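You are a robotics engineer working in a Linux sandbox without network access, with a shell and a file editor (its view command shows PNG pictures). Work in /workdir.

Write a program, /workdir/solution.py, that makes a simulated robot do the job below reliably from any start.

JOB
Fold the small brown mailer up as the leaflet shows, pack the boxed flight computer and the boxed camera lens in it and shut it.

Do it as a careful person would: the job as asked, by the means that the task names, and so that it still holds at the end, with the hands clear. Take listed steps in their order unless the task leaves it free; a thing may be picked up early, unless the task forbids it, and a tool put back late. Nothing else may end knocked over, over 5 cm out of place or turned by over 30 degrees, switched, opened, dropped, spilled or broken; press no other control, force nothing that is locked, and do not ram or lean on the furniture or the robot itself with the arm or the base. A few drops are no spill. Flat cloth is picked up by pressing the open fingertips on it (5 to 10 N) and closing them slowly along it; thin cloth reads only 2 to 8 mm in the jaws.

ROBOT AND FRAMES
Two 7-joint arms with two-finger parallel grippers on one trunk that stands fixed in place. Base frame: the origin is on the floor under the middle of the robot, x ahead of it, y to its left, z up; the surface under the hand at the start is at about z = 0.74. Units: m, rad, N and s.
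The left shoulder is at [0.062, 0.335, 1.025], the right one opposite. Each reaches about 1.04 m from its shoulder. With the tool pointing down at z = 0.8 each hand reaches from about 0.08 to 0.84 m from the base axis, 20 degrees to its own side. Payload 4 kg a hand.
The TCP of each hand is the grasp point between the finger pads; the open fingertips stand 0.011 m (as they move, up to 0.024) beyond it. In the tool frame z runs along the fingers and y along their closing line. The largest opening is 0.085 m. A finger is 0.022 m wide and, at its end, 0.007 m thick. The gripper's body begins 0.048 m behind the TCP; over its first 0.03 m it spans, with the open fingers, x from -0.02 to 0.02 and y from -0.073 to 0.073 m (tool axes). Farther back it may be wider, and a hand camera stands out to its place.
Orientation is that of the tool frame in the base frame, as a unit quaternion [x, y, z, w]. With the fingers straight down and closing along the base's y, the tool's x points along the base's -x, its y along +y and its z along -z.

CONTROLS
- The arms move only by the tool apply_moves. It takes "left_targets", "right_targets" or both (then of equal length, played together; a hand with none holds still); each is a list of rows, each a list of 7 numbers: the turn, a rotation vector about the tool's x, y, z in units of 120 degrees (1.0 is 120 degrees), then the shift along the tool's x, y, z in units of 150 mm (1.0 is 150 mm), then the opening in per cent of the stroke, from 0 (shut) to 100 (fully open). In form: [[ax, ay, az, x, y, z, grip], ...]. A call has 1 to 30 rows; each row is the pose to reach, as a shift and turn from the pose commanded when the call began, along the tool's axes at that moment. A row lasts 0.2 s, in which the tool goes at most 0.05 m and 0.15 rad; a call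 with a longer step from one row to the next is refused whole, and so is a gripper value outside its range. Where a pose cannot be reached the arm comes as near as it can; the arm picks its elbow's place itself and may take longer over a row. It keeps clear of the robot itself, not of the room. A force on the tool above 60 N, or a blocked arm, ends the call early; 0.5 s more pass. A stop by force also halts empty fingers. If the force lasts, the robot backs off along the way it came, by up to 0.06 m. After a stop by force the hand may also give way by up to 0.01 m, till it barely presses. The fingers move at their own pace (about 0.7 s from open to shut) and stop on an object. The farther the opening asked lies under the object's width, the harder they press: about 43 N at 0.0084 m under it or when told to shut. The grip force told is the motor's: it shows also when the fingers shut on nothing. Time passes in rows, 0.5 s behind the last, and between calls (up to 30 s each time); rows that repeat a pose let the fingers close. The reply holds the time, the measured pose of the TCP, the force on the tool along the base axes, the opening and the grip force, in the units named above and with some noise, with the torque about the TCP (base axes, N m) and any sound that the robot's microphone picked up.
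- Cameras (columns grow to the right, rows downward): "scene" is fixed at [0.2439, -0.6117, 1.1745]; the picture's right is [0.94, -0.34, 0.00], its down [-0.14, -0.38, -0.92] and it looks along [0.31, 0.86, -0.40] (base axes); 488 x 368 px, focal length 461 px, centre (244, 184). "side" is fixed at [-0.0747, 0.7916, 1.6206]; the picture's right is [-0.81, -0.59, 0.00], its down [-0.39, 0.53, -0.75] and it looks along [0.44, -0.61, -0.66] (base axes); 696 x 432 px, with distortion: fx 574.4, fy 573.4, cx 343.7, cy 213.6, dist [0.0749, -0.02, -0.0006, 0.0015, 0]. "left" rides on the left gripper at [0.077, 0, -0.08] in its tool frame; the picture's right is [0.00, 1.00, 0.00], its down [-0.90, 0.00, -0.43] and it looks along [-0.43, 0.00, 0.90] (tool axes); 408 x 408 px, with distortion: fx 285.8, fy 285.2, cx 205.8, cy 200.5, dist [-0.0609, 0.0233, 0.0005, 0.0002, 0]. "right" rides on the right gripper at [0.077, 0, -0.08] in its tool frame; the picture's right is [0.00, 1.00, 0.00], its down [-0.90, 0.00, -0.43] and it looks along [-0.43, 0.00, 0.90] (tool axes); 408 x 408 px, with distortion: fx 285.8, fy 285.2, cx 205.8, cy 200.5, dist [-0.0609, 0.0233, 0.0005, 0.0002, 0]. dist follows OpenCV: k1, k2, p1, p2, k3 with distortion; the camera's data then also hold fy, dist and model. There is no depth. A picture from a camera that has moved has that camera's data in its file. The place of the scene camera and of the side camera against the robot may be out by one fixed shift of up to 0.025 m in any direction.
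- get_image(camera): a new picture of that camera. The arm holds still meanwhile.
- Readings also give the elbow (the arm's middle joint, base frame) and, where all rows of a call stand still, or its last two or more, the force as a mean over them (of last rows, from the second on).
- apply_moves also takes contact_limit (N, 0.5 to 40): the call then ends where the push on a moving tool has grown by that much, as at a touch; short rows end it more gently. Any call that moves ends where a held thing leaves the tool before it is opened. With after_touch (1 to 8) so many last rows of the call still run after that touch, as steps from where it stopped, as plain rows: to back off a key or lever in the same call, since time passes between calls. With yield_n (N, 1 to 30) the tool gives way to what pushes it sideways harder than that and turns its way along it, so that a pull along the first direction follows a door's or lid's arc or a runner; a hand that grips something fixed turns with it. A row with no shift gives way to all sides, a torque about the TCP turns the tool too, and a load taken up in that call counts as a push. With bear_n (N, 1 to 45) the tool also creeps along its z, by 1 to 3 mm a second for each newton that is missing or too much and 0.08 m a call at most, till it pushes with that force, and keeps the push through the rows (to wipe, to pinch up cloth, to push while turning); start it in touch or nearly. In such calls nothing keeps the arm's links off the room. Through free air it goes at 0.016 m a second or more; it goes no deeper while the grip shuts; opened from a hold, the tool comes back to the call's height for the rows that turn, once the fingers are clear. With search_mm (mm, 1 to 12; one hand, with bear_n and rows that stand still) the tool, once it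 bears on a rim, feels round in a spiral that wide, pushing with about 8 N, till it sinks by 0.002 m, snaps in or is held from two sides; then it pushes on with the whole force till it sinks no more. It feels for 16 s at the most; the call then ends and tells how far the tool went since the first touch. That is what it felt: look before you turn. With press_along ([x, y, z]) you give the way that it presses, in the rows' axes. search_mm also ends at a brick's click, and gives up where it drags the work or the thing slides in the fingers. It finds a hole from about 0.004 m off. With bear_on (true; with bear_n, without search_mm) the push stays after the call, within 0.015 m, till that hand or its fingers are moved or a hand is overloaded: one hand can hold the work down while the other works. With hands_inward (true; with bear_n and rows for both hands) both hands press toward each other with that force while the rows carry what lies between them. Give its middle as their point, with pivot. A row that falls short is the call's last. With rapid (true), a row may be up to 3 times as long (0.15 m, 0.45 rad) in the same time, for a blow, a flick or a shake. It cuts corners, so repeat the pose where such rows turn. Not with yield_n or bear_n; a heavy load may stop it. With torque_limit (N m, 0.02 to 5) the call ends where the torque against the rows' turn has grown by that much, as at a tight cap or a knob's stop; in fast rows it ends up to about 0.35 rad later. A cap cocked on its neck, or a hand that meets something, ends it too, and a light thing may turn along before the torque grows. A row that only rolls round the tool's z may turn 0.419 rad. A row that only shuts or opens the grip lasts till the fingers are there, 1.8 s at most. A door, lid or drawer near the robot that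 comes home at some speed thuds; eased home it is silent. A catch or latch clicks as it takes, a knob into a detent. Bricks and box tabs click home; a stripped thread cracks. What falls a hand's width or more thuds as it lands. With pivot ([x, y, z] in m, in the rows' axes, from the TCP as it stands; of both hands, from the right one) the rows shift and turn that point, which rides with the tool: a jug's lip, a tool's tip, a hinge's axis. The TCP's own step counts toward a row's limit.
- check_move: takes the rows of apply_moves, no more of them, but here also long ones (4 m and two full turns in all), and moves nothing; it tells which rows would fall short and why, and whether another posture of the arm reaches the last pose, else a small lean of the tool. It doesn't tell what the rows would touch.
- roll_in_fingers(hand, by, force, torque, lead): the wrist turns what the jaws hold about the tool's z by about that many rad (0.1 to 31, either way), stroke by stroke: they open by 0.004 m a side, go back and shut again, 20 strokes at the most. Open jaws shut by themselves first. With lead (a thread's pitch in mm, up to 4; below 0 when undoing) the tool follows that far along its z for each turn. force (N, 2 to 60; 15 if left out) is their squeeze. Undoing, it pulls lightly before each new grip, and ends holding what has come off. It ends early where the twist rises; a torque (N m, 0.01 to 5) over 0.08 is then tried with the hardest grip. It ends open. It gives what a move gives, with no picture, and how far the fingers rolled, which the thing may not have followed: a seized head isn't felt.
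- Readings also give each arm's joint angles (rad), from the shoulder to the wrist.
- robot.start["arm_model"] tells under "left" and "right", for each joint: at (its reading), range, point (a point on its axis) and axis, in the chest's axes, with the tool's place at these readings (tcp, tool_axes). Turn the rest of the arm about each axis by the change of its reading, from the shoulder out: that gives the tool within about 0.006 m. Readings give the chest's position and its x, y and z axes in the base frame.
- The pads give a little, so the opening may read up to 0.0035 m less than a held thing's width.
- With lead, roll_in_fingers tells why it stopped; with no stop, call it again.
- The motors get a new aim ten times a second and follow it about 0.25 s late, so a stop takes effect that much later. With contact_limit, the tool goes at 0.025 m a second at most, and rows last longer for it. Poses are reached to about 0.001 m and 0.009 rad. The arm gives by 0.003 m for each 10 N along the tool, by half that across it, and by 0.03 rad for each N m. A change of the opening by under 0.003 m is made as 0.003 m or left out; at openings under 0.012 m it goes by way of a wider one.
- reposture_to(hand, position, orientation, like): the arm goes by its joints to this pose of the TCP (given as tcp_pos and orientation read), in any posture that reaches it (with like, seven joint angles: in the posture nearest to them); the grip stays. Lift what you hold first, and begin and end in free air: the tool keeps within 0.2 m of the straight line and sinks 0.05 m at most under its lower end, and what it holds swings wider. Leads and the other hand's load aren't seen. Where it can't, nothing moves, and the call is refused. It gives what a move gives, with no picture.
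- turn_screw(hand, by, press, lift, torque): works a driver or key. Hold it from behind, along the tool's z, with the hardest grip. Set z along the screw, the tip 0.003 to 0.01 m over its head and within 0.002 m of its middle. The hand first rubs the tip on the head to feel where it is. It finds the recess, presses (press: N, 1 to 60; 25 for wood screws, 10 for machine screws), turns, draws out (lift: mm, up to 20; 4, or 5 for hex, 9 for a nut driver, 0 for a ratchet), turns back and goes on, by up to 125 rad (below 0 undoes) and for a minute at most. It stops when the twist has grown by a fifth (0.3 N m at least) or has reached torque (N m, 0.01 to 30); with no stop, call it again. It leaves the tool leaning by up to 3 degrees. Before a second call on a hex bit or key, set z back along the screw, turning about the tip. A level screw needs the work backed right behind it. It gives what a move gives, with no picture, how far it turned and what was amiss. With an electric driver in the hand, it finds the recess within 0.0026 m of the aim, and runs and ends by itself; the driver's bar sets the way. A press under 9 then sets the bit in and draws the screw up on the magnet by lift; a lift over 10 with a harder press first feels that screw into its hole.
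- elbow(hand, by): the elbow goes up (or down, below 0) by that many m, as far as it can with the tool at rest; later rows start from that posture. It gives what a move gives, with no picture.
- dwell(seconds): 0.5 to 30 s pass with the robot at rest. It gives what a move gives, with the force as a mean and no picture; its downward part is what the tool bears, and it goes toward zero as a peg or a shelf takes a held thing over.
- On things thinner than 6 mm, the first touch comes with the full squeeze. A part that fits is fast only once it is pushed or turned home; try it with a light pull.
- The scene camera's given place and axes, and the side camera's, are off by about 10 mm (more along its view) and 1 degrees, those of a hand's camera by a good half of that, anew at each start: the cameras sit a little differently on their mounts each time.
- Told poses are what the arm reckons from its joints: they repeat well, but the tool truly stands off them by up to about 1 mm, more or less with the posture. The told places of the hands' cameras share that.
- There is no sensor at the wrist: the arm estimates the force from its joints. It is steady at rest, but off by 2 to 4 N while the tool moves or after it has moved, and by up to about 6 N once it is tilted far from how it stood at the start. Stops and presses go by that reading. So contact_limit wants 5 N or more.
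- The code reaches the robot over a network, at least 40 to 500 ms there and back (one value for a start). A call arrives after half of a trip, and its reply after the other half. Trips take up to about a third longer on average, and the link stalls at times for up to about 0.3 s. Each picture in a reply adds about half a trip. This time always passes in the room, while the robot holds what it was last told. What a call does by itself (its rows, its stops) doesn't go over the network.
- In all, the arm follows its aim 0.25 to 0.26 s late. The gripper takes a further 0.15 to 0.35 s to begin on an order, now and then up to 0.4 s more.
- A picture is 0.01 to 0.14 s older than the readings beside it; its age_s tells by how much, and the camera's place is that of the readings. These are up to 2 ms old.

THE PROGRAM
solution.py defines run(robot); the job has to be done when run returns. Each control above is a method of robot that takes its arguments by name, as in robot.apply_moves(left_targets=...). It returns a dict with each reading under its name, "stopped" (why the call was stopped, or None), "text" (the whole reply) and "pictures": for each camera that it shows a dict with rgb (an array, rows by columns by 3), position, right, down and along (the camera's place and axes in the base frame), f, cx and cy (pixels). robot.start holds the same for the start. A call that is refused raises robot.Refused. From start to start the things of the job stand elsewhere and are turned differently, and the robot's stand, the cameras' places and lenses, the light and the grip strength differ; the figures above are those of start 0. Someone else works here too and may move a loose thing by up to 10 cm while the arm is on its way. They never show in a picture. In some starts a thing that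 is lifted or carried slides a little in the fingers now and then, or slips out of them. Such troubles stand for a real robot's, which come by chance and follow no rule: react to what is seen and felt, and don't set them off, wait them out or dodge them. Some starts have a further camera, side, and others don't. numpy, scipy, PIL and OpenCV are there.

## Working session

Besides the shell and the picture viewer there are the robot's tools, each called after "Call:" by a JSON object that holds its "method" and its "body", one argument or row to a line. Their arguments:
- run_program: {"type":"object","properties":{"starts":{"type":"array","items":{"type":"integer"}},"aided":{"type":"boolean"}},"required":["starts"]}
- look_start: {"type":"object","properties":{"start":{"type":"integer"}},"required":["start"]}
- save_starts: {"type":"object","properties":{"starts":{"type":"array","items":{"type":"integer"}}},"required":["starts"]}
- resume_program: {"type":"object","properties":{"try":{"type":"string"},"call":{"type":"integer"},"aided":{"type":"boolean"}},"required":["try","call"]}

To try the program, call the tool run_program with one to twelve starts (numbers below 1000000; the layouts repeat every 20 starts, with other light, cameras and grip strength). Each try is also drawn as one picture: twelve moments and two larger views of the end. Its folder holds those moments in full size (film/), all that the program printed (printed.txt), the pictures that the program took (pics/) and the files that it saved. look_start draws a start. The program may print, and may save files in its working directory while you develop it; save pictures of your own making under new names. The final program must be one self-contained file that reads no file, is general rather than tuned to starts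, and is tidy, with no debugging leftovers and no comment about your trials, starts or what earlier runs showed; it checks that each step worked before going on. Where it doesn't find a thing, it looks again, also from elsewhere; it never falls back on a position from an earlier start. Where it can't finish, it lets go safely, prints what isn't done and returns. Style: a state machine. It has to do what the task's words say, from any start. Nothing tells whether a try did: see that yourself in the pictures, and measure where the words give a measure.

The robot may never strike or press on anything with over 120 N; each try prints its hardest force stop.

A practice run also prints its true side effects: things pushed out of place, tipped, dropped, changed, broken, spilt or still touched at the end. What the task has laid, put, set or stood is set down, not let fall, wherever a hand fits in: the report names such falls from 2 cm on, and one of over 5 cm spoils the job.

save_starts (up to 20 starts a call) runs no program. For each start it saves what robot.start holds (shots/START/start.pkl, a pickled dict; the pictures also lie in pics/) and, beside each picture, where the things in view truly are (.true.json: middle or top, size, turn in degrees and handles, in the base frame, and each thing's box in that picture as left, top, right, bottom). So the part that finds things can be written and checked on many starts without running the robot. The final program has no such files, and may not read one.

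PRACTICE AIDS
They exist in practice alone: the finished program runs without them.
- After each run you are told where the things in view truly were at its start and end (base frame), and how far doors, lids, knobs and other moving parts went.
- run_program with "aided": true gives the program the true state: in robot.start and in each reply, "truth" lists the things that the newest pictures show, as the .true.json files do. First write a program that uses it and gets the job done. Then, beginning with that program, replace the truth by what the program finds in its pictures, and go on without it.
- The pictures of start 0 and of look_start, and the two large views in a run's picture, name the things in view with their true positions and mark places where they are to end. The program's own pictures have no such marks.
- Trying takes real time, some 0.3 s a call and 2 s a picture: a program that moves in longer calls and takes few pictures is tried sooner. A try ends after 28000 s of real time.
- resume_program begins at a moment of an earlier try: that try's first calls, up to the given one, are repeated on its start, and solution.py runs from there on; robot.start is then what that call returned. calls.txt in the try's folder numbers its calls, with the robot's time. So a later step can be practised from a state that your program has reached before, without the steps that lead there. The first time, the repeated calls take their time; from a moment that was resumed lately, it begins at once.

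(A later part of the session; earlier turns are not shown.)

Call:
{"method": "run_program", "body": {
  "starts": [0,1,2,3,5,8,9,14,17,18],
  "aided": true
}}

```text
start 0: the program ran to its end; ended at 1576 s after 613 calls; force stops 0; side effects: none; picture: runs/044_start0/film.png
truly, at the start (base frame, m): small brown mailer middle [0.451, 0.124, 0.741], turned -78.0 degrees; boxed flight computer middle [0.529, 0.378, 0.748], turned 101.0 degrees; small brown mailer inside top [0.455, 0.125, 0.743], turned -78.0 degrees; boxed camera lens middle [0.509, -0.201, 0.748], turned -108.0 degrees; small brown mailer right inner wall middle [0.488, -0.055, 0.741], turned to -0.0 degrees (shut 90.0, open 0.0); small brown mailer right wall top middle [0.481, -0.023, 0.741], turned to -0.0 degrees (shut 90.0, open 0.0); small brown mailer right outer wall middle [0.475, 0.009, 0.741], turned to -0.0 degrees (shut 90.0, open 0.0); small brown mailer right front ear middle [0.395, 0.003, 0.741], turned to -0.0 degrees (shut 90.0, open 0.0); small brown mailer left inner wall middle [0.415, 0.303, 0.741], turned to -0.0 degrees (shut 90.0, open 0.0); small brown mailer left wall top middle [0.421, 0.272, 0.741], turned to -0.0 degrees (shut 90.0, open 0.0); small brown mailer left back ear middle [0.508, 0.245, 0.741], turned to 0.0 degrees (shut 90.0, open 0.0); small brown mailer right back ear middle [0.551, 0.035, 0.741], turned to 0.0 degrees (shut 90.0, open 0.0); small brown mailer left lid wing middle [0.589, 0.253, 0.741], turned to 0.0 degrees (shut 90.0, open 0.0); small brown mailer left outer wall middle [0.428, 0.24, 0.741], turned to -0.0 degrees (shut 90.0, open 0.0); small brown mailer front wall middle [0.372, 0.108, 0.741], turned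 to 0.0 degrees (shut 90.0, open 0.0); small brown mailer right lid wing middle [0.628, 0.06, 0.741], turned to 0.0 degrees (shut 90.0, open 0.0)
truly, at the end (base frame, m): small brown mailer middle [0.42, 0.042, 0.741], turned -85.0 degrees; boxed flight computer middle [0.428, 0.007, 0.751], turned 5.0 degrees; small brown mailer inside top [0.424, 0.042, 0.743], turned -85.0 degrees; boxed camera lens middle [0.422, 0.082, 0.751], turned 5.0 degrees; small brown mailer left wall top middle [0.413, 0.127, 0.801], turned to 88.8 degrees (shut 90.0, open 0.0); small brown mailer left outer wall middle [0.412, 0.13, 0.771], turned to 89.5 degrees (shut 90.0, open 0.0); small brown mailer left back ear middle [0.441, 0.129, 0.769], turned to 89.5 degrees (shut 90.0, open 0.0); small brown mailer left inner wall middle [0.413, 0.123, 0.772], turned to 90.5 degrees (shut 90.0, open 0.0); small brown mailer left lid wing middle [0.415, 0.117, 0.777], turned to 95.4 degrees (shut 90.0, open 0.0); small brown mailer left front ear middle [0.383, 0.124, 0.77], turned to 89.4 degrees (shut 90.0, open 0.0); small brown mailer right wall top middle [0.428, -0.043, 0.8], turned to 91.3 degrees (shut 90.0, open 0.0); small brown mailer lid middle [0.42, 0.042, 0.798], turned to 91.5 degrees (shut 90.0, open 0.0); small brown mailer right outer wall middle [0.428, -0.046, 0.771], turned to 89.5 degrees (shut 90.0, open 0.0); small brown mailer back wall middle [0.471, 0.047, 0.771], turned to 91.2 degrees (shut 90.0, open 0.0); small brown mailer right front ear middle [0.398, -0.045, 0.77], turned to 89.4 degrees (shut 90.0, open 0.0); small brown mailer right inner wall middle [0.427, -0.039, 0.772], turned to 88.0 degrees (shut 90.0, open 0.0)
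truly, parts that move: small brown mailer right inner wall turns from 90 (shut) to 0 (open) degrees: -0 at the start, -0.6 to 139.3 on the way, 88 at the end; small brown mailer right wall top turns from 90 (shut) to 0 (open) degrees: -0 at the start, -0.5 to 95.1 on the way, 91.3 at the end; small brown mailer right outer wall turns from 90 (shut) to 0 (open) degrees: -0 at the start, -2.1 to 90.5 on the way, 89.5 at the end; small brown mailer right front ear turns from 90 (shut) to 0 (open) degrees: -0 at the start, -57.9 to 155.4 on the way, 89.4 at the end; small brown mailer left inner wall turns from 90 (shut) to 0 (open) degrees: -0 at the start, -0 to 125.2 on the way, 90.5 at the end; small brown mailer left wall top turns from 90 (shut) to 0 (open) degrees: -0 at the start, -0.2 to 95.3 on the way, 88.8 at the end; small brown mailer left back ear turns from 90 (shut) to 0 (open) degrees: 0 at the start, -38.4 to 150.9 on the way, 89.5 at the end; small brown mailer right back ear turns from 90 (shut) to 0 (open) degrees: 0 at the start, -38.4 to 152.9 on the way, 89.4 at the end
Could not roll over the right wall: the side wall did not click home.
The mailer is folded, packed and shut.
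end 1574.7 real 2810 cpu 110

start 1: the program ran to its end; ended at 1567 s after 635 calls; force stops 0; side effects: none; picture: runs/044_start1/film.png
truly, at the start (base frame, m): small brown mailer middle [0.432, 0.025, 0.741], turned -107.0 degrees; boxed flight computer middle [0.457, 0.313, 0.748], turned -16.0 degrees; small brown mailer inside top [0.436, 0.024, 0.743], turned -107.0 degrees; boxed camera lens middle [0.521, -0.278, 0.748], turned -4.0 degrees; small brown mailer right lid wing middle [0.557, -0.116, 0.741], turned to 0.0 degrees (shut 90.0, open 0.0); small brown mailer right back ear middle [0.477, -0.101, 0.741], turned to 0.0 degrees (shut 90.0, open 0.0); small brown mailer left inner wall middle [0.486, 0.2, 0.741], turned to -0.0 degrees (shut 90.0, open 0.0); small brown mailer right wall top middle [0.388, -0.12, 0.741], turned to -0.0 degrees (shut 90.0, open 0.0); small brown mailer right inner wall middle [0.379, -0.15, 0.741], turned to -0.0 degrees (shut 90.0, open 0.0); small brown mailer right outer wall middle [0.398, -0.088, 0.741], turned to -0.0 degrees (shut 90.0, open 0.0); small brown mailer left wall top middle [0.476, 0.169, 0.741], turned to -0.0 degrees (shut 90.0, open 0.0); small brown mailer lid middle [0.586, -0.022, 0.741], turned to -0.0 degrees (shut 90.0, open 0.0); small brown mailer back wall middle [0.51, 0.001, 0.741], turned to -0.0 degrees (shut 90.0, open 0.0); small brown mailer left outer wall middle [0.467, 0.138, 0.741], turned to -0.0 degrees (shut 90.0, open 0.0); small brown mailer tuck flap middle [0.658, -0.044, 0.741], turned to -0.0 degrees (shut 90.0, open 0.0); small brown mailer left front ear middle [0.387, 0.151, 0.741], turned to -0.0 degrees (shut 90.0, open 0.0)
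truly, at the end (base frame, m): small brown mailer middle [0.432, -0.017, 0.741], turned -88.0 degrees; boxed flight computer middle [0.466, 0.41, 0.748], turned -16.0 degrees; small brown mailer inside top [0.436, -0.017, 0.743], turned -88.0 degrees; boxed camera lens middle [0.567, -0.28, 0.748], turned -3.0 degrees; small brown mailer right lid wing middle [0.487, -0.113, 0.851], turned to 0.0 degrees (shut 90.0, open 0.0); small brown mailer right inner wall middle [0.438, -0.165, 0.778], turned to 87.4 degrees (shut 90.0, open 0.0); small brown mailer left lid wing middle [0.479, 0.084, 0.851], turned to 0.1 degrees (shut 90.0, open 0.0); small brown mailer right wall top middle [0.438, -0.167, 0.749], turned to 6.8 degrees (shut 90.0, open 0.0); small brown mailer tuck flap middle [0.469, -0.015, 0.922], turned to 31.0 degrees (shut 90.0, open 0.0); small brown mailer right outer wall middle [0.437, -0.134, 0.745], turned to 6.2 degrees (shut 90.0, open 0.0); small brown mailer right back ear middle [0.464, -0.103, 0.769], turned to 84.4 degrees (shut 90.0, open 0.0); small brown mailer right front ear middle [0.407, -0.101, 0.769], turned to 94.7 degrees (shut 90.0, open 0.0); small brown mailer left wall top middle [0.428, 0.068, 0.801], turned to 83.4 degrees (shut 90.0, open 0.0); small brown mailer left outer wall middle [0.428, 0.072, 0.771], turned to 89.6 degrees (shut 90.0, open 0.0); small brown mailer lid middle [0.483, -0.015, 0.85], turned to -0.1 degrees (shut 90.0, open 0.0); small brown mailer left back ear middle [0.457, 0.07, 0.769], turned to 89.5 degrees (shut 90.0, open 0.0)
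truly, parts that move: small brown mailer right lid wing turns from 90 (shut) to 0 (open) degrees: 0 at the start, 0 to 0.1 on the way, 0 at the end; small brown mailer right back ear turns from 90 (shut) to 0 (open) degrees: 0 at the start, -38.7 to 143.1 on the way, 84.4 at the end; small brown mailer left inner wall turns from 90 (shut) to 0 (open) degrees: -0 at the start, -0 to 126 on the way, 95.9 at the end; small brown mailer right wall top turns from 90 (shut) to 0 (open) degrees: -0 at the start, -0.4 to 24.2 on the way, 6.8 at the end; small brown mailer right inner wall turns from 90 (shut) to 0 (open) degrees: -0 at the start, -0.4 to 154.5 on the way, 87.4 at the end; small brown mailer right outer wall turns from 90 (shut) to 0 (open) degrees: -0 at the start, -1.5 to 40.1 on the way, 6.2 at the end; small brown mailer left wall top turns from 90 (shut) to 0 (open) degrees: -0 at the start, -0.2 to 95.1 on the way, 83.4 at the end; small brown mailer lid turns from 90 (shut) to 0 (open) degrees: -0 at the start, -2.9 to 9.5 on the way, -0.1 at the end
Could not roll over the right wall: the side wall did not click home.
Could not roll over the right wall: the side wall did not click home.
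Could not roll over the right wall: the side wall did not click home.
Could not roll over the right wall: the side wall did not click home.
Not done: roll over the right wall, pack the flight computer, pack the camera lens, turn in the lid's left win
end 1567.3 real 2940 cpu 104

start 2: the program ran to its end; ended at 1297 s after 527 calls; force stops 0; side effects: none; picture: runs/044_start2/film.png
truly, at the start (base frame, m): small brown mailer middle [0.438, -0.057, 0.741], turned -113.0 degrees; boxed flight computer middle [0.532, 0.256, 0.748], turned -153.0 degrees; small brown mailer inside top [0.442, -0.059, 0.743], turned -113.0 degrees; boxed camera lens middle [0.497, -0.3, 0.748], turned 33.0 degrees; small brown mailer right back ear middle [0.469, -0.187, 0.741], turned to 0.0 degrees (shut 90.0, open 0.0); small brown mailer right lid wing middle [0.548, -0.211, 0.741], turned to 0.0 degrees (shut 90.0, open 0.0); small brown mailer left front ear middle [0.406, 0.073, 0.741], turned to -0.0 degrees (shut 90.0, open 0.0); small brown mailer left wall top middle [0.497, 0.082, 0.741], turned to -0.0 degrees (shut 90.0, open 0.0); small brown mailer left inner wall middle [0.509, 0.111, 0.741], turned to -0.0 degrees (shut 90.0, open 0.0); small brown mailer left outer wall middle [0.484, 0.051, 0.741], turned to -0.0 degrees (shut 90.0, open 0.0); small brown mailer right outer wall middle [0.392, -0.166, 0.741], turned to -0.0 degrees (shut 90.0, open 0.0); small brown mailer right wall top middle [0.379, -0.196, 0.741], turned to -0.0 degrees (shut 90.0, open 0.0); small brown mailer back wall middle [0.513, -0.089, 0.741], turned to -0.0 degrees (shut 90.0, open 0.0); small brown mailer lid middle [0.586, -0.12, 0.741], turned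 to -0.0 degrees (shut 90.0, open 0.0); small brown mailer right inner wall middle [0.367, -0.226, 0.741], turned to -0.0 degrees (shut 90.0, open 0.0); small brown mailer left back ear middle [0.553, 0.011, 0.741], turned to 0.0 degrees (shut 90.0, open 0.0)
truly, at the end (base frame, m): small brown mailer middle [0.477, -0.005, 0.741], turned -90.0 degrees; boxed flight computer middle [0.48, -0.041, 0.751], turned 180.0 degrees; small brown mailer inside top [0.481, -0.005, 0.743], turned -90.0 degrees; boxed camera lens middle [0.483, 0.031, 0.751], turned 0.0 degrees; small brown mailer right wall top middle [0.477, -0.09, 0.8], turned to 91.3 degrees (shut 90.0, open 0.0); small brown mailer left wall top middle [0.476, 0.08, 0.8], turned to 91.7 degrees (shut 90.0, open 0.0); small brown mailer right outer wall middle [0.477, -0.094, 0.771], turned to 89.5 degrees (shut 90.0, open 0.0); small brown mailer right front ear middle [0.448, -0.091, 0.77], turned to 89.4 degrees (shut 90.0, open 0.0); small brown mailer right inner wall middle [0.477, -0.087, 0.772], turned to 88.0 degrees (shut 90.0, open 0.0); small brown mailer right lid wing middle [0.478, -0.08, 0.777], turned to 96.1 degrees (shut 90.0, open 0.0); small brown mailer left outer wall middle [0.476, 0.083, 0.771], turned to 89.5 degrees (shut 90.0, open 0.0); small brown mailer left front ear middle [0.447, 0.08, 0.77], turned to 89.4 degrees (shut 90.0, open 0.0); small brown mailer right back ear middle [0.506, -0.09, 0.769], turned to 89.5 degrees (shut 90.0, open 0.0); small brown mailer left inner wall middle [0.476, 0.076, 0.772], turned to 87.6 degrees (shut 90.0, open 0.0); small brown mailer left lid wing middle [0.478, 0.07, 0.777], turned to 93.9 degrees (shut 90.0, open 0.0); small brown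 mailer left back ear middle [0.505, 0.08, 0.769], turned to 89.5 degrees (shut 90.0, open 0.0)
truly, parts that move: small brown mailer right back ear turns from 90 (shut) to 0 (open) degrees: 0 at the start, -41.2 to 150.6 on the way, 89.5 at the end; small brown mailer right lid wing turns from 90 (shut) to 0 (open) degrees: 0 at the start, 0 to 161.5 on the way, 96.1 at the end; small brown mailer left front ear turns from 90 (shut) to 0 (open) degrees: -0 at the start, -56.5 to 155.4 on the way, 89.4 at the end; small brown mailer left wall top turns from 90 (shut) to 0 (open) degrees: -0 at the start, -0.1 to 95.2 on the way, 91.7 at the end; small brown mailer left inner wall turns from 90 (shut) to 0 (open) degrees: -0 at the start, -0 to 126.4 on the way, 87.6 at the end; small brown mailer left outer wall turns from 90 (shut) to 0 (open) degrees: -0 at the start, -0.1 to 90.5 on the way, 89.5 at the end; small brown mailer right outer wall turns from 90 (shut) to 0 (open) degrees: -0 at the start, -0.4 to 90.5 on the way, 89.5 at the end; small brown mailer right wall top turns from 90 (shut) to 0 (open) degrees: -0 at the start, -0.5 to 94.8 on the way, 91.3 at the end
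The mailer is folded, packed and shut.
end 1295.6 real 2382 cpu 91

start 3: the program ran to its end; ended at 1158 s after 513 calls; force stops 0; side effects: none; picture: runs/044_start3/film.png
truly, at the start (base frame, m): small brown mailer middle [0.37, 0.0, 0.741], turned -106.0 degrees; boxed flight computer middle [0.482, 0.306, 0.748], turned -77.0 degrees; small brown mailer inside top [0.374, -0.001, 0.743], turned -106.0 degrees; boxed camera lens middle [0.393, -0.278, 0.748], turned -105.0 degrees; small brown mailer left inner wall middle [0.421, 0.175, 0.741], turned to -0.0 degrees (shut 90.0, open 0.0); small brown mailer left back ear middle [0.476, 0.08, 0.741], turned to 0.0 degrees (shut 90.0, open 0.0); small brown mailer left wall top middle [0.412, 0.144, 0.741], turned to -0.0 degrees (shut 90.0, open 0.0); small brown mailer left lid wing middle [0.552, 0.049, 0.741], turned to 0.0 degrees (shut 90.0, open 0.0); small brown mailer left outer wall middle [0.403, 0.113, 0.741], turned to -0.0 degrees (shut 90.0, open 0.0); small brown mailer left front ear middle [0.324, 0.125, 0.741], turned to -0.0 degrees (shut 90.0, open 0.0); small brown mailer back wall middle [0.448, -0.023, 0.741], turned to -0.0 degrees (shut 90.0, open 0.0); small brown mailer lid middle [0.524, -0.045, 0.741], turned to -0.0 degrees (shut 90.0, open 0.0); small brown mailer right back ear middle [0.416, -0.126, 0.741], turned to 0.0 degrees (shut 90.0, open 0.0); mailer leaflet middle [0.795, 0.05, 0.873], turned -90.0 degrees; small brown mailer right lid wing middle [0.497, -0.14, 0.741], turned to 0.0 degrees (shut 90.0, open 0.0); small brown mailer tuck flap middle [0.597, -0.067, 0.741], turned to -0.0 degrees (shut 90.0, open 0.0)
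truly, at the end (base frame, m): small brown mailer middle [0.469, -0.002, 0.741], turned -89.0 degrees; boxed flight computer middle [0.473, -0.038, 0.751], turned -179.0 degrees; small brown mailer inside top [0.473, -0.002, 0.743], turned -89.0 degrees; boxed camera lens middle [0.474, 0.037, 0.751], turned 1.0 degrees; small brown mailer right wall top middle [0.47, -0.087, 0.8], turned to 91.3 degrees (shut 90.0, open 0.0); small brown mailer left wall top middle [0.468, 0.083, 0.8], turned to 91.0 degrees (shut 90.0, open 0.0); small brown mailer right outer wall middle [0.47, -0.091, 0.771], turned to 89.5 degrees (shut 90.0, open 0.0); small brown mailer right front ear middle [0.441, -0.088, 0.77], turned to 89.4 degrees (shut 90.0, open 0.0); small brown mailer left outer wall middle [0.468, 0.086, 0.771], turned to 89.5 degrees (shut 90.0, open 0.0); small brown mailer left front ear middle [0.439, 0.083, 0.77], turned to 89.4 degrees (shut 90.0, open 0.0); small brown mailer right inner wall middle [0.47, -0.084, 0.772], turned to 88.0 degrees (shut 90.0, open 0.0); small brown mailer right lid wing middle [0.471, -0.078, 0.777], turned to 93.4 degrees (shut 90.0, open 0.0); small brown mailer left inner wall middle [0.468, 0.079, 0.772], turned to 88.3 degrees (shut 90.0, open 0.0); small brown mailer left lid wing middle [0.469, 0.074, 0.777], turned to 93.4 degrees (shut 90.0, open 0.0); small brown mailer right back ear middle [0.499, -0.087, 0.769], turned to 89.5 degrees (shut 90.0, open 0.0); small brown mailer left back ear middle [0.496, 0.083, 0.769], turned to 89.5 degrees (shut 90.0, open 0.0)
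truly, parts that move: small brown mailer left inner wall turns from 90 (shut) to 0 (open) degrees: -0 at the start, -0 to 125.9 on the way, 88.3 at the end; small brown mailer left back ear turns from 90 (shut) to 0 (open) degrees: 0 at the start, -40.2 to 150.5 on the way, 89.5 at the end; small brown mailer left wall top turns from 90 (shut) to 0 (open) degrees: -0 at the start, -0.2 to 95 on the way, 91 at the end; small brown mailer left lid wing turns from 90 (shut) to 0 (open) degrees: 0 at the start, 0 to 158.7 on the way, 93.4 at the end; small brown mailer left outer wall turns from 90 (shut) to 0 (open) degrees: -0 at the start, -0.1 to 90.5 on the way, 89.5 at the end; small brown mailer left front ear turns from 90 (shut) to 0 (open) degrees: -0 at the start, -50 to 153.8 on the way, 89.4 at the end; small brown mailer back wall turns from 90 (shut) to 0 (open) degrees: -0 at the start, -0.1 to 151.5 on the way, 91.2 at the end; small brown mailer lid turns from 90 (shut) to 0 (open) degrees: -0 at the start, -2.4 to 91.5 on the way, 91.5 at the end
The mailer is folded, packed and shut.
end 1157.2 real 2136 cpu 86

start 5: the program ran to its end; ended at 1379 s after 562 calls; force stops 0; side effects: none; picture: runs/044_start5/film.png
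truly, at the start (base frame, m): small brown mailer middle [0.415, 0.121, 0.741], turned -81.0 degrees; boxed flight computer middle [0.483, 0.379, 0.748], turned -95.0 degrees; small brown mailer inside top [0.419, 0.122, 0.743], turned -81.0 degrees; boxed camera lens middle [0.491, -0.208, 0.748], turned -8.0 degrees; small brown mailer right inner wall middle [0.442, -0.06, 0.741], turned to -0.0 degrees (shut 90.0, open 0.0); small brown mailer right wall top middle [0.437, -0.028, 0.741], turned to -0.0 degrees (shut 90.0, open 0.0); small brown mailer left lid wing middle [0.559, 0.242, 0.741], turned to 0.0 degrees (shut 90.0, open 0.0); small brown mailer right outer wall middle [0.432, 0.004, 0.741], turned to -0.0 degrees (shut 90.0, open 0.0); small brown mailer left back ear middle [0.478, 0.239, 0.741], turned to 0.0 degrees (shut 90.0, open 0.0); small brown mailer right back ear middle [0.51, 0.027, 0.741], turned to 0.0 degrees (shut 90.0, open 0.0); small brown mailer right front ear middle [0.352, 0.003, 0.741], turned to -0.0 degrees (shut 90.0, open 0.0); small brown mailer left inner wall middle [0.388, 0.302, 0.741], turned to -0.0 degrees (shut 90.0, open 0.0); small brown mailer left wall top middle [0.392, 0.27, 0.741], turned to -0.0 degrees (shut 90.0, open 0.0); small brown mailer left outer wall middle [0.397, 0.238, 0.741], turned to -0.0 degrees (shut 90.0, open 0.0); small brown mailer right lid wing middle [0.588, 0.047, 0.741], turned to 0.0 degrees (shut 90.0, open 0.0); small brown mailer lid middle [0.574, 0.145, 0.741], turned to -0.0 degrees (shut 90.0, open 0.0)
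truly, at the end (base frame, m): small brown mailer middle [0.479, -0.006, 0.741], turned -87.0 degrees; boxed flight computer middle [0.485, -0.043, 0.751], turned -176.0 degrees; small brown mailer inside top [0.483, -0.006, 0.743], turned -87.0 degrees; small brown mailer right wall top middle [0.484, -0.091, 0.8], turned to 91.5 degrees (shut 90.0, open 0.0); small brown mailer left wall top middle [0.475, 0.079, 0.8], turned to 91.8 degrees (shut 90.0, open 0.0); small brown mailer right outer wall middle [0.484, -0.095, 0.771], turned to 89.5 degrees (shut 90.0, open 0.0); small brown mailer right inner wall middle [0.483, -0.087, 0.772], turned to 87.8 degrees (shut 90.0, open 0.0); small brown mailer right lid wing middle [0.484, -0.081, 0.777], turned to 96.2 degrees (shut 90.0, open 0.0); small brown mailer left outer wall middle [0.474, 0.082, 0.771], turned to 89.5 degrees (shut 90.0, open 0.0); small brown mailer left front ear middle [0.445, 0.077, 0.77], turned to 89.4 degrees (shut 90.0, open 0.0); small brown mailer right back ear middle [0.512, -0.09, 0.769], turned to 89.5 degrees (shut 90.0, open 0.0); small brown mailer left inner wall middle [0.475, 0.075, 0.772], turned to 87.5 degrees (shut 90.0, open 0.0); small brown mailer left lid wing middle [0.476, 0.068, 0.777], turned to 96.3 degrees (shut 90.0, open 0.0); small brown mailer left back ear middle [0.503, 0.08, 0.769], turned to 89.5 degrees (shut 90.0, open 0.0); small brown mailer lid middle [0.48, -0.006, 0.798], turned to 91.5 degrees (shut 90.0, open 0.0); small brown mailer front wall middle [0.427, -0.009, 0.771], turned to 89.3 degrees (shut 90.0, open 0.0)
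truly, parts that move: small brown mailer right inner wall turns from 90 (shut) to 0 (open) degrees: -0 at the start, -0 to 128.2 on the way, 87.8 at the end; small brown mailer right wall top turns from 90 (shut) to 0 (open) degrees: -0 at the start, -0.2 to 94.8 on the way, 91.5 at the end; small brown mailer left lid wing turns from 90 (shut) to 0 (open) degrees: 0 at the start, 0 to 162.7 on the way, 96.3 at the end; small brown mailer right outer wall turns from 90 (shut) to 0 (open) degrees: -0 at the start, -0.5 to 90.5 on the way, 89.5 at the end; small brown mailer left back ear turns from 90 (shut) to 0 (open) degrees: 0 at the start, -39 to 150.7 on the way, 89.5 at the end; small brown mailer right back ear turns from 90 (shut) to 0 (open) degrees: 0 at the start, -39 to 146.9 on the way, 89.5 at the end; small brown mailer right front ear turns from 90 (shut) to 0 (open) degrees: -0 at the start, -51.4 to 160 on the way, 89.4 at the end; small brown mailer left inner wall turns from 90 (shut) to 0 (open) degrees: -0 at the start, -0 to 125.1 on the way, 87.5 at the end
Could not raise the lid off the table: the boxed camera lens is not in the fingers.
The mailer is folded, packed and shut.
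end 1378.1 real 2262 cpu 95

start 8: the program ran to its end; ended at 1617 s after 759 calls; force stops 0; side effects: none; picture: runs/044_start8/film.png
truly, at the start (base frame, m): small brown mailer middle [0.364, -0.143, 0.741], turned -63.0 degrees; boxed flight computer middle [0.379, 0.234, 0.748], turned -86.0 degrees; small brown mailer inside top [0.368, -0.142, 0.743], turned -63.0 degrees; boxed camera lens middle [0.386, -0.402, 0.748], turned 172.0 degrees; small brown mailer left back ear middle [0.387, -0.012, 0.741], turned to 0.0 degrees (shut 90.0, open 0.0); small brown mailer left wall top middle [0.296, -0.009, 0.741], turned to -0.0 degrees (shut 90.0, open 0.0); small brown mailer left outer wall middle [0.311, -0.038, 0.741], turned to -0.0 degrees (shut 90.0, open 0.0); small brown mailer left lid wing middle [0.463, 0.017, 0.741], turned to 0.0 degrees (shut 90.0, open 0.0); small brown mailer left inner wall middle [0.282, 0.02, 0.741], turned to -0.0 degrees (shut 90.0, open 0.0); small brown mailer back wall middle [0.437, -0.107, 0.741], turned to -0.0 degrees (shut 90.0, open 0.0); small brown mailer lid middle [0.508, -0.071, 0.741], turned to -0.0 degrees (shut 90.0, open 0.0); small brown mailer left front ear middle [0.245, -0.083, 0.741], turned to -0.0 degrees (shut 90.0, open 0.0); small brown mailer tuck flap middle [0.575, -0.037, 0.741], turned to -0.0 degrees (shut 90.0, open 0.0); small brown mailer right inner wall middle [0.447, -0.306, 0.741], turned to -0.0 degrees (shut 90.0, open 0.0); small brown mailer front wall middle [0.292, -0.18, 0.741], turned to 0.0 degrees (shut 90.0, open 0.0); small brown mailer right wall top middle [0.433, -0.278, 0.741], turned to -0.0 degrees (shut 90.0, open 0.0)
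truly, at the end (base frame, m): small brown mailer middle [0.472, -0.003, 0.741], turned -88.0 degrees; boxed flight computer middle [0.477, -0.039, 0.751], turned -178.0 degrees; small brown mailer inside top [0.476, -0.003, 0.743], turned -88.0 degrees; boxed camera lens middle [0.472, 0.035, 0.751], turned 3.0 degrees; small brown mailer left lid wing middle [0.519, 0.098, 0.851], turned to 0.6 degrees (shut 90.0, open 0.0); small brown mailer right lid wing middle [0.527, -0.099, 0.851], turned to 0.1 degrees (shut 90.0, open 0.0); small brown mailer right wall top middle [0.476, -0.088, 0.8], turned to 92.9 degrees (shut 90.0, open 0.0); small brown mailer left wall top middle [0.468, 0.082, 0.801], turned to 88.3 degrees (shut 90.0, open 0.0); small brown mailer right outer wall middle [0.476, -0.091, 0.771], turned to 89.5 degrees (shut 90.0, open 0.0); small brown mailer right front ear middle [0.447, -0.089, 0.769], turned to 89.4 degrees (shut 90.0, open 0.0); small brown mailer tuck flap middle [0.508, -0.001, 0.922], turned to 32.7 degrees (shut 90.0, open 0.0); small brown mailer left outer wall middle [0.468, 0.086, 0.771], turned to 89.5 degrees (shut 90.0, open 0.0); small brown mailer right inner wall middle [0.476, -0.084, 0.771], turned to 86.4 degrees (shut 90.0, open 0.0); small brown mailer left front ear middle [0.44, 0.081, 0.769], turned to 89.4 degrees (shut 90.0, open 0.0); small brown mailer left inner wall middle [0.469, 0.079, 0.772], turned to 91.0 degrees (shut 90.0, open 0.0); small brown mailer right back ear middle [0.505, -0.087, 0.77], turned to 89.4 degrees (shut 90.0, open 0.0)
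truly, parts that move: small brown mailer left back ear turns from 90 (shut) to 0 (open) degrees: 0 at the start, -47.7 to 150.6 on the way, 89.4 at the end; small brown mailer left wall top turns from 90 (shut) to 0 (open) degrees: -0 at the start, -0.2 to 95.2 on the way, 88.3 at the end; small brown mailer left outer wall turns from 90 (shut) to 0 (open) degrees: -0 at the start, -0.1 to 90.5 on the way, 89.5 at the end; small brown mailer left lid wing turns from 90 (shut) to 0 (open) degrees: 0 at the start, 0 to 1 on the way, 0.6 at the end; small brown mailer left inner wall turns from 90 (shut) to 0 (open) degrees: -0 at the start, -0 to 128.7 on the way, 91 at the end; small brown mailer back wall turns from 90 (shut) to 0 (open) degrees: -0 at the start, -0.1 to 153.5 on the way, 89.9 at the end; small brown mailer lid turns from 90 (shut) to 0 (open) degrees: -0 at the start, -4.1 to 9.4 on the way, 0.6 at the end; small brown mailer left front ear turns from 90 (shut) to 0 (open) degrees: -0 at the start, -56.3 to 157 on the way, 89.4 at the end
Could not roll over the right wall: the right inner wall stays flat.
Could not roll over the right wall: the side wall did not click home.
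Could not pack the camera lens: the boxed camera lens is not seen in the mailer.
Could not pack the camera lens: the boxed camera lens was not found.
Could not pack the camera lens: the boxed camera lens was not found.
Could not pack the camera lens: the boxed camera lens was not found.
Not done: pack the camera lens, turn in the lid's left wing, turn in the lid's right wing, crease the tuck, sh
end 1616.5 real 2701 cpu 120

start 9: the program ran to its end; ended at 1322 s after 590 calls; force stops 0; side effects: none; picture: runs/044_start9/film.png
truly, at the start (base frame, m): small brown mailer middle [0.439, -0.08, 0.741], turned 22.0 degrees; boxed flight computer middle [0.465, 0.26, 0.748], turned 2.0 degrees; small brown mailer inside top [0.437, -0.076, 0.743], turned 22.0 degrees; boxed camera lens middle [0.397, -0.323, 0.748], turned -8.0 degrees; small brown mailer right lid wing middle [0.471, 0.106, 0.741], turned to 0.0 degrees (shut 90.0, open 0.0); small brown mailer tuck flap middle [0.352, 0.14, 0.741], turned to -0.0 degrees (shut 90.0, open 0.0); small brown mailer lid middle [0.38, 0.069, 0.741], turned to -0.0 degrees (shut 90.0, open 0.0); small brown mailer right back ear middle [0.509, 0.034, 0.741], turned to 0.0 degrees (shut 90.0, open 0.0); small brown mailer back wall middle [0.409, -0.004, 0.741], turned to -0.0 degrees (shut 90.0, open 0.0); small brown mailer left front ear middle [0.368, -0.194, 0.741], turned to -0.0 degrees (shut 90.0, open 0.0); small brown mailer left lid wing middle [0.288, 0.033, 0.741], turned to 0.0 degrees (shut 90.0, open 0.0); small brown mailer front wall middle [0.469, -0.155, 0.741], turned to 0.0 degrees (shut 90.0, open 0.0); small brown mailer right outer wall middle [0.549, -0.037,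 0.741], turned to -0.0 degrees (shut 90.0, open 0.0); small brown mailer right wall top middle [0.579, -0.024, 0.741], turned to -0.0 degrees (shut 90.0, open 0.0); small brown mailer left back ear middle [0.31, -0.046, 0.741], turned to 0.0 degrees (shut 90.0, open 0.0); small brown mailer left outer wall middle [0.329, -0.123, 0.741], turned to -0.0 degrees (shut 90.0, open 0.0)
truly, at the end (base frame, m): small brown mailer middle [0.481, 0.001, 0.741], turned -86.0 degrees; boxed flight computer middle [0.487, -0.033, 0.751], turned 4.0 degrees; small brown mailer inside top [0.485, 0.001, 0.743], turned -86.0 degrees; boxed camera lens middle [0.482, 0.04, 0.751], turned -176.0 degrees; small brown mailer left wall top middle [0.475, 0.086, 0.8], turned to 91.6 degrees (shut 90.0, open 0.0); small brown mailer right wall top middle [0.487, -0.084, 0.8], turned to 91.3 degrees (shut 90.0, open 0.0); small brown mailer left outer wall middle [0.475, 0.089, 0.771], turned to 89.5 degrees (shut 90.0, open 0.0); small brown mailer right front ear middle [0.458, -0.086, 0.77], turned to 89.4 degrees (shut 90.0, open 0.0); small brown mailer left front ear middle [0.446, 0.084, 0.77], turned to 89.4 degrees (shut 90.0, open 0.0); small brown mailer right outer wall middle [0.487, -0.087, 0.771], turned to 89.5 degrees (shut 90.0, open 0.0); small brown mailer left inner wall middle [0.475, 0.082, 0.772], turned to 87.7 degrees (shut 90.0, open 0.0); small brown mailer left lid wing middle [0.477, 0.076, 0.777], turned to 94.0 degrees (shut 90.0, open 0.0); small brown mailer left back ear middle [0.503, 0.088, 0.769], turned to 89.5 degrees (shut 90.0, open 0.0); small brown mailer right inner wall middle [0.487, -0.08, 0.772], turned to 88.0 degrees (shut 90.0, open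 0.0); small brown mailer right lid wing middle [0.488, -0.073, 0.777], turned to 96.4 degrees (shut 90.0, open 0.0); small brown mailer right back ear middle [0.515, -0.082, 0.769], turned to 89.5 degrees (shut 90.0, open 0.0)
truly, parts that move: small brown mailer right lid wing turns from 90 (shut) to 0 (open) degrees: 0 at the start, 0 to 163 on the way, 96.4 at the end; small brown mailer tuck flap turns from 90 (shut) to 0 (open) degrees: -0 at the start, -0 to 121.7 on the way, 88.1 at the end; small brown mailer lid turns from 90 (shut) to 0 (open) degrees: -0 at the start, -3.2 to 91.5 on the way, 91.5 at the end; small brown mailer right back ear turns from 90 (shut) to 0 (open) degrees: 0 at the start, -43.5 to 152.3 on the way, 89.5 at the end; small brown mailer back wall turns from 90 (shut) to 0 (open) degrees: -0 at the start, -0.1 to 152.4 on the way, 91.2 at the end; small brown mailer left front ear turns from 90 (shut) to 0 (open) degrees: -0 at the start, -52.2 to 155.1 on the way, 89.4 at the end; small brown mailer left lid wing turns from 90 (shut) to 0 (open) degrees: 0 at the start, 0 to 159.8 on the way, 94 at the end; small brown mailer front wall turns from 90 (shut) to 0 (open) degrees: 0 at the start, 0 to 153.1 on the way, 89.2 at the end
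The mailer is folded, packed and shut.
end 1320.7 real 2336 cpu 98

start 14: the program ran to its end; ended at 1683 s after 631 calls; force stops 0; side effects: none; picture: runs/044_start14/film.png
truly, at the start (base frame, m): small brown mailer middle [0.499, -0.055, 0.741], turned -30.0 degrees; boxed flight computer middle [0.493, 0.305, 0.748], turned -129.0 degrees; small brown mailer inside top [0.501, -0.051, 0.743], turned -30.0 degrees; boxed camera lens middle [0.526, -0.313, 0.748], turned -154.0 degrees; small brown mailer right front ear middle [0.551, -0.178, 0.741], turned to -0.0 degrees (shut 90.0, open 0.0); small brown mailer left lid wing middle [0.495, 0.134, 0.741], turned to 0.0 degrees (shut 90.0, open 0.0); small brown mailer front wall middle [0.458, -0.124, 0.741], turned to 0.0 degrees (shut 90.0, open 0.0); small brown mailer left back ear middle [0.446, 0.068, 0.741], turned to 0.0 degrees (shut 90.0, open 0.0); small brown mailer left wall top middle [0.369, 0.021, 0.741], turned to -0.0 degrees (shut 90.0, open 0.0); small brown mailer right outer wall middle [0.601, -0.114, 0.741], turned to -0.0 degrees (shut 90.0, open 0.0); small brown mailer left inner wall middle [0.341, 0.038, 0.741], turned to -0.0 degrees (shut 90.0, open 0.0); small brown mailer left outer wall middle [0.397, 0.005, 0.741], turned to -0.0 degrees (shut 90.0, open 0.0); small brown mailer right wall top middle [0.629, -0.131, 0.741], turned to -0.0 degrees (shut 90.0, open 0.0); small brown mailer lid middle [0.58, 0.084, 0.741], turned to -0.0 degrees (shut 90.0, open 0.0); small brown mailer back wall middle [0.54, 0.015, 0.741], turned to -0.0 degrees (shut 90.0, open 0.0); small brown mailer right inner wall middle [0.657, -0.147, 0.741], turned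 to -0.0 degrees (shut 90.0, open 0.0)
truly, at the end (base frame, m): small brown mailer middle [0.429, 0.042, 0.741], turned -84.0 degrees; boxed flight computer middle [0.436, 0.006, 0.751], turned 6.0 degrees; small brown mailer inside top [0.433, 0.043, 0.743], turned -84.0 degrees; boxed camera lens middle [0.428, 0.083, 0.751], turned -175.0 degrees; small brown mailer left wall top middle [0.42, 0.127, 0.801], turned to 88.3 degrees (shut 90.0, open 0.0); small brown mailer left outer wall middle [0.42, 0.13, 0.771], turned to 89.5 degrees (shut 90.0, open 0.0); small brown mailer left back ear middle [0.449, 0.13, 0.769], turned to 89.5 degrees (shut 90.0, open 0.0); small brown mailer left inner wall middle [0.421, 0.123, 0.772], turned to 91.0 degrees (shut 90.0, open 0.0); small brown mailer left lid wing middle [0.423, 0.117, 0.777], turned to 95.7 degrees (shut 90.0, open 0.0); small brown mailer left front ear middle [0.391, 0.124, 0.77], turned to 89.4 degrees (shut 90.0, open 0.0); small brown mailer right wall top middle [0.437, -0.043, 0.8], turned to 91.5 degrees (shut 90.0, open 0.0); small brown mailer lid middle [0.429, 0.042, 0.798], turned to 91.5 degrees (shut 90.0, open 0.0); small brown mailer right outer wall middle [0.437, -0.046, 0.771], turned to 89.5 degrees (shut 90.0, open 0.0); small brown mailer right front ear middle [0.408, -0.045, 0.77], turned to 89.4 degrees (shut 90.0, open 0.0); small brown mailer back wall middle [0.479, 0.047, 0.771], turned to 91.2 degrees (shut 90.0, open 0.0); small brown mailer right inner wall middle [0.437, -0.039, 0.772], turned to 87.9 degrees (shut 90.0, open 0.0)
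truly, parts that move: small brown mailer right front ear turns from 90 (shut) to 0 (open) degrees: -0 at the start, -58.3 to 151.4 on the way, 89.4 at the end; small brown mailer left lid wing turns from 90 (shut) to 0 (open) degrees: 0 at the start, -0.1 to 160.9 on the way, 95.7 at the end; small brown mailer front wall turns from 90 (shut) to 0 (open) degrees: 0 at the start, 0 to 154.8 on the way, 89.2 at the end; small brown mailer left back ear turns from 90 (shut) to 0 (open) degrees: 0 at the start, -39.6 to 151.3 on the way, 89.5 at the end; small brown mailer left wall top turns from 90 (shut) to 0 (open) degrees: -0 at the start, -0.2 to 95.4 on the way, 88.3 at the end; small brown mailer right outer wall turns from 90 (shut) to 0 (open) degrees: -0 at the start, -0.1 to 90.6 on the way, 89.5 at the end; small brown mailer left inner wall turns from 90 (shut) to 0 (open) degrees: -0 at the start, -0 to 126.9 on the way, 91 at the end; small brown mailer left outer wall turns from 90 (shut) to 0 (open) degrees: -0 at the start, -0.1 to 90.6 on the way, 89.5 at the end
Could not roll over the right wall: the side wall did not click home.
The mailer is folded, packed and shut.
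end 1680.5 real 2959 cpu 103

start 17: the program ran to its end; ended at 1644 s after 701 calls; force stops 0; side effects: none; picture: runs/044_start17/film.png
truly, at the start (base frame, m): small brown mailer middle [0.454, 0.02, 0.741], turned -144.0 degrees; boxed flight computer middle [0.441, 0.348, 0.748], turned 50.0 degrees; small brown mailer inside top [0.456, 0.016, 0.743], turned -144.0 degrees; boxed camera lens middle [0.429, -0.317, 0.748], turned 31.0 degrees; small brown mailer left front ear middle [0.494, 0.147, 0.741], turned to -0.0 degrees (shut 90.0, open 0.0); small brown mailer right lid wing middle [0.469, -0.168, 0.741], turned to 0.0 degrees (shut 90.0, open 0.0); small brown mailer right back ear middle [0.414, -0.108, 0.741], turned to 0.0 degrees (shut 90.0, open 0.0); small brown mailer left wall top middle [0.576, 0.109, 0.741], turned to -0.0 degrees (shut 90.0, open 0.0); small brown mailer left inner wall middle [0.602, 0.128, 0.741], turned to -0.0 degrees (shut 90.0, open 0.0); small brown mailer left outer wall middle [0.549, 0.089, 0.741], turned to -0.0 degrees (shut 90.0, open 0.0); small brown mailer front wall middle [0.406, 0.085, 0.741], turned to 0.0 degrees (shut 90.0, open 0.0); small brown mailer lid middle [0.549, -0.11, 0.741], turned to -0.0 degrees (shut 90.0, open 0.0); small brown mailer right wall top middle [0.332, -0.069, 0.741], turned to -0.0 degrees (shut 90.0, open 0.0); small brown mailer right outer wall middle [0.359, -0.05, 0.741], turned to -0.0 degrees (shut 90.0, open 0.0); small brown mailer right inner wall middle [0.306, -0.088, 0.741], turned to -0.0 degrees (shut 90.0, open 0.0); small brown mailer back wall middle [0.502, -0.046, 0.741], turned to -0.0 degrees (shut 90.0, open 0.0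)
truly, at the end (base frame, m): small brown mailer middle [0.457, 0.021, 0.741], turned -89.0 degrees; boxed flight computer middle [0.462, -0.016, 0.751], turned 1.0 degrees; small brown mailer inside top [0.461, 0.021, 0.743], turned -89.0 degrees; boxed camera lens middle [0.458, 0.059, 0.751], turned -179.0 degrees; small brown mailer left wall top middle [0.456, 0.107, 0.801], turned to 88.8 degrees (shut 90.0, open 0.0); small brown mailer left outer wall middle [0.456, 0.11, 0.771], turned to 89.5 degrees (shut 90.0, open 0.0); small brown mailer left front ear middle [0.427, 0.106, 0.77], turned to 89.4 degrees (shut 90.0, open 0.0); small brown mailer left inner wall middle [0.456, 0.103, 0.772], turned to 90.5 degrees (shut 90.0, open 0.0); small brown mailer left lid wing middle [0.457, 0.097, 0.777], turned to 93.5 degrees (shut 90.0, open 0.0); small brown mailer left back ear middle [0.485, 0.107, 0.769], turned to 89.5 degrees (shut 90.0, open 0.0); small brown mailer right wall top middle [0.458, -0.064, 0.801], turned to 90.4 degrees (shut 90.0, open 0.0); small brown mailer right outer wall middle [0.458, -0.067, 0.771], turned to 89.5 degrees (shut 90.0, open 0.0); small brown mailer right front ear middle [0.429, -0.064, 0.77], turned to 89.4 degrees (shut 90.0, open 0.0); small brown mailer right inner wall middle [0.458, -0.06, 0.772], turned to 88.9 degrees (shut 90.0, open 0.0); small brown mailer right lid wing middle [0.459, -0.054, 0.777], turned to 95.4 degrees (shut 90.0, open 0.0); small brown mailer right back ear middle [0.486, -0.063, 0.769], turned to 89.5 degrees (shut 90.0, open 0.0)
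truly, parts that move: small brown mailer left front ear turns from 90 (shut) to 0 (open) degrees: -0 at the start, -54.2 to 154.9 on the way, 89.4 at the end; small brown mailer right lid wing turns from 90 (shut) to 0 (open) degrees: 0 at the start, 0 to 160.4 on the way, 95.4 at the end; small brown mailer right back ear turns from 90 (shut) to 0 (open) degrees: 0 at the start, -38.1 to 148.7 on the way, 89.5 at the end; small brown mailer left wall top turns from 90 (shut) to 0 (open) degrees: -0 at the start, -0.2 to 95.2 on the way, 88.8 at the end; small brown mailer left inner wall turns from 90 (shut) to 0 (open) degrees: -0 at the start, -0 to 125.7 on the way, 90.5 at the end; small brown mailer left outer wall turns from 90 (shut) to 0 (open) degrees: -0 at the start, -0.1 to 90.5 on the way, 89.5 at the end; small brown mailer front wall turns from 90 (shut) to 0 (open) degrees: 0 at the start, 0 to 153.6 on the way, 89.2 at the end; small brown mailer lid turns from 90 (shut) to 0 (open) degrees: -0 at the start, -2.3 to 91.5 on the way, 91.5 at the end
Could not roll over the right wall: the side wall did not click home.
Could not pack the flight computer: the boxed flight computer is not in the fingers.
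Could not pack the camera lens: the right hand was held up (stopped in row 22 (right hand): the held thing lef
The mailer is folded, packed and shut.
end 1643.5 real 3013 cpu 115

start 18: the program ran to its end; ended at 1530 s after 623 calls; force stops 0; side effects: none; picture: runs/044_start18/film.png
truly, at the start (base frame, m): small brown mailer middle [0.412, 0.05, 0.741], turned 22.0 degrees; boxed flight computer middle [0.397, 0.386, 0.748], turned 67.0 degrees; small brown mailer inside top [0.411, 0.053, 0.743], turned 22.0 degrees; boxed camera lens middle [0.469, -0.253, 0.748], turned -60.0 degrees; small brown mailer front wall middle [0.442, -0.025, 0.741], turned to 0.0 degrees (shut 90.0, open 0.0); small brown mailer right front ear middle [0.541, 0.015, 0.741], turned to -0.0 degrees (shut 90.0, open 0.0); small brown mailer left front ear middle [0.342, -0.064, 0.741], turned to -0.0 degrees (shut 90.0, open 0.0); small brown mailer right lid wing middle [0.444, 0.235, 0.741], turned to 0.0 degrees (shut 90.0, open 0.0); small brown mailer right back ear middle [0.483, 0.163, 0.741], turned to 0.0 degrees (shut 90.0, open 0.0); small brown mailer right outer wall middle [0.522, 0.093, 0.741], turned to -0.0 degrees (shut 90.0, open 0.0); small brown mailer lid middle [0.353, 0.199, 0.741], turned to -0.0 degrees (shut 90.0, open 0.0); small brown mailer tuck flap middle [0.325, 0.269, 0.741], turned to -0.0 degrees (shut 90.0, open 0.0); small brown mailer right wall top middle [0.552, 0.105, 0.741], turned to -0.0 degrees (shut 90.0, open 0.0); small brown mailer back wall middle [0.382, 0.125, 0.741], turned to -0.0 degrees (shut 90.0, open 0.0); small brown mailer left outer wall middle [0.302, 0.006, 0.741], turned to -0.0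 degrees (shut 90.0, open 0.0); small brown mailer right inner wall middle [0.582, 0.117, 0.741], turned to -0.0 degrees (shut 90.0, open 0.0)
truly, at the end (base frame, m): small brown mailer middle [0.475, 0.01, 0.741], turned -88.0 degrees; boxed flight computer middle [0.481, -0.024, 0.751], turned 2.0 degrees; small brown mailer inside top [0.479, 0.01, 0.743], turned -88.0 degrees; boxed camera lens middle [0.478, 0.051, 0.751], turned 1.0 degrees; small brown mailer left wall top middle [0.472, 0.095, 0.801], turned to 88.9 degrees (shut 90.0, open 0.0); small brown mailer right wall top middle [0.478, -0.075, 0.8], turned to 91.6 degrees (shut 90.0, open 0.0); small brown mailer left outer wall middle [0.472, 0.099, 0.771], turned to 89.5 degrees (shut 90.0, open 0.0); small brown mailer left front ear middle [0.443, 0.094, 0.77], turned to 89.4 degrees (shut 90.0, open 0.0); small brown mailer left inner wall middle [0.472, 0.092, 0.772], turned to 90.4 degrees (shut 90.0, open 0.0); small brown mailer left lid wing middle [0.474, 0.086, 0.777], turned to 94.5 degrees (shut 90.0, open 0.0); small brown mailer left back ear middle [0.5, 0.096, 0.769], turned to 89.5 degrees (shut 90.0, open 0.0); small brown mailer right front ear middle [0.449, -0.076, 0.77], turned to 89.4 degrees (shut 90.0, open 0.0); small brown mailer right outer wall middle [0.478, -0.078, 0.771], turned to 89.5 degrees (shut 90.0, open 0.0); small brown mailer right inner wall middle [0.478, -0.071, 0.772], turned to 87.7 degrees (shut 90.0, open 0.0); small brown mailer right lid wing middle [0.479, -0.064, 0.777], turned to 96.5 degrees (shut 90.0, open 0.0); small brown mailer right back ear middle [0.506, -0.074, 0.769], turned to 89.5 degrees (shut 90.0, open 0.0)
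truly, parts that move: small brown mailer front wall turns from 90 (shut) to 0 (open) degrees: 0 at the start, 0 to 153.9 on the way, 89.2 at the end; small brown mailer right front ear turns from 90 (shut) to 0 (open) degrees: -0 at the start, -55.2 to 155.9 on the way, 89.4 at the end; small brown mailer left front ear turns from 90 (shut) to 0 (open) degrees: -0 at the start, -55.2 to 155.6 on the way, 89.4 at the end; small brown mailer right lid wing turns from 90 (shut) to 0 (open) degrees: 0 at the start, -1 to 163.9 on the way, 96.5 at the end; small brown mailer right back ear turns from 90 (shut) to 0 (open) degrees: 0 at the start, -37.1 to 156.5 on the way, 89.5 at the end; small brown mailer right outer wall turns from 90 (shut) to 0 (open) degrees: -0 at the start, -2.6 to 90.5 on the way, 89.5 at the end; small brown mailer lid turns from 90 (shut) to 0 (open) degrees: -0 at the start, -2.3 to 91.5 on the way, 91.5 at the end; small brown mailer tuck flap turns from 90 (shut) to 0 (open) degrees: -0 at the start, -0 to 123.9 on the way, 88.1 at the end
Could not roll over the right wall: the right hand was held up (out of reach).
The mailer is folded, packed and shut.
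end 1528.9 real 2785 cpu 114
```

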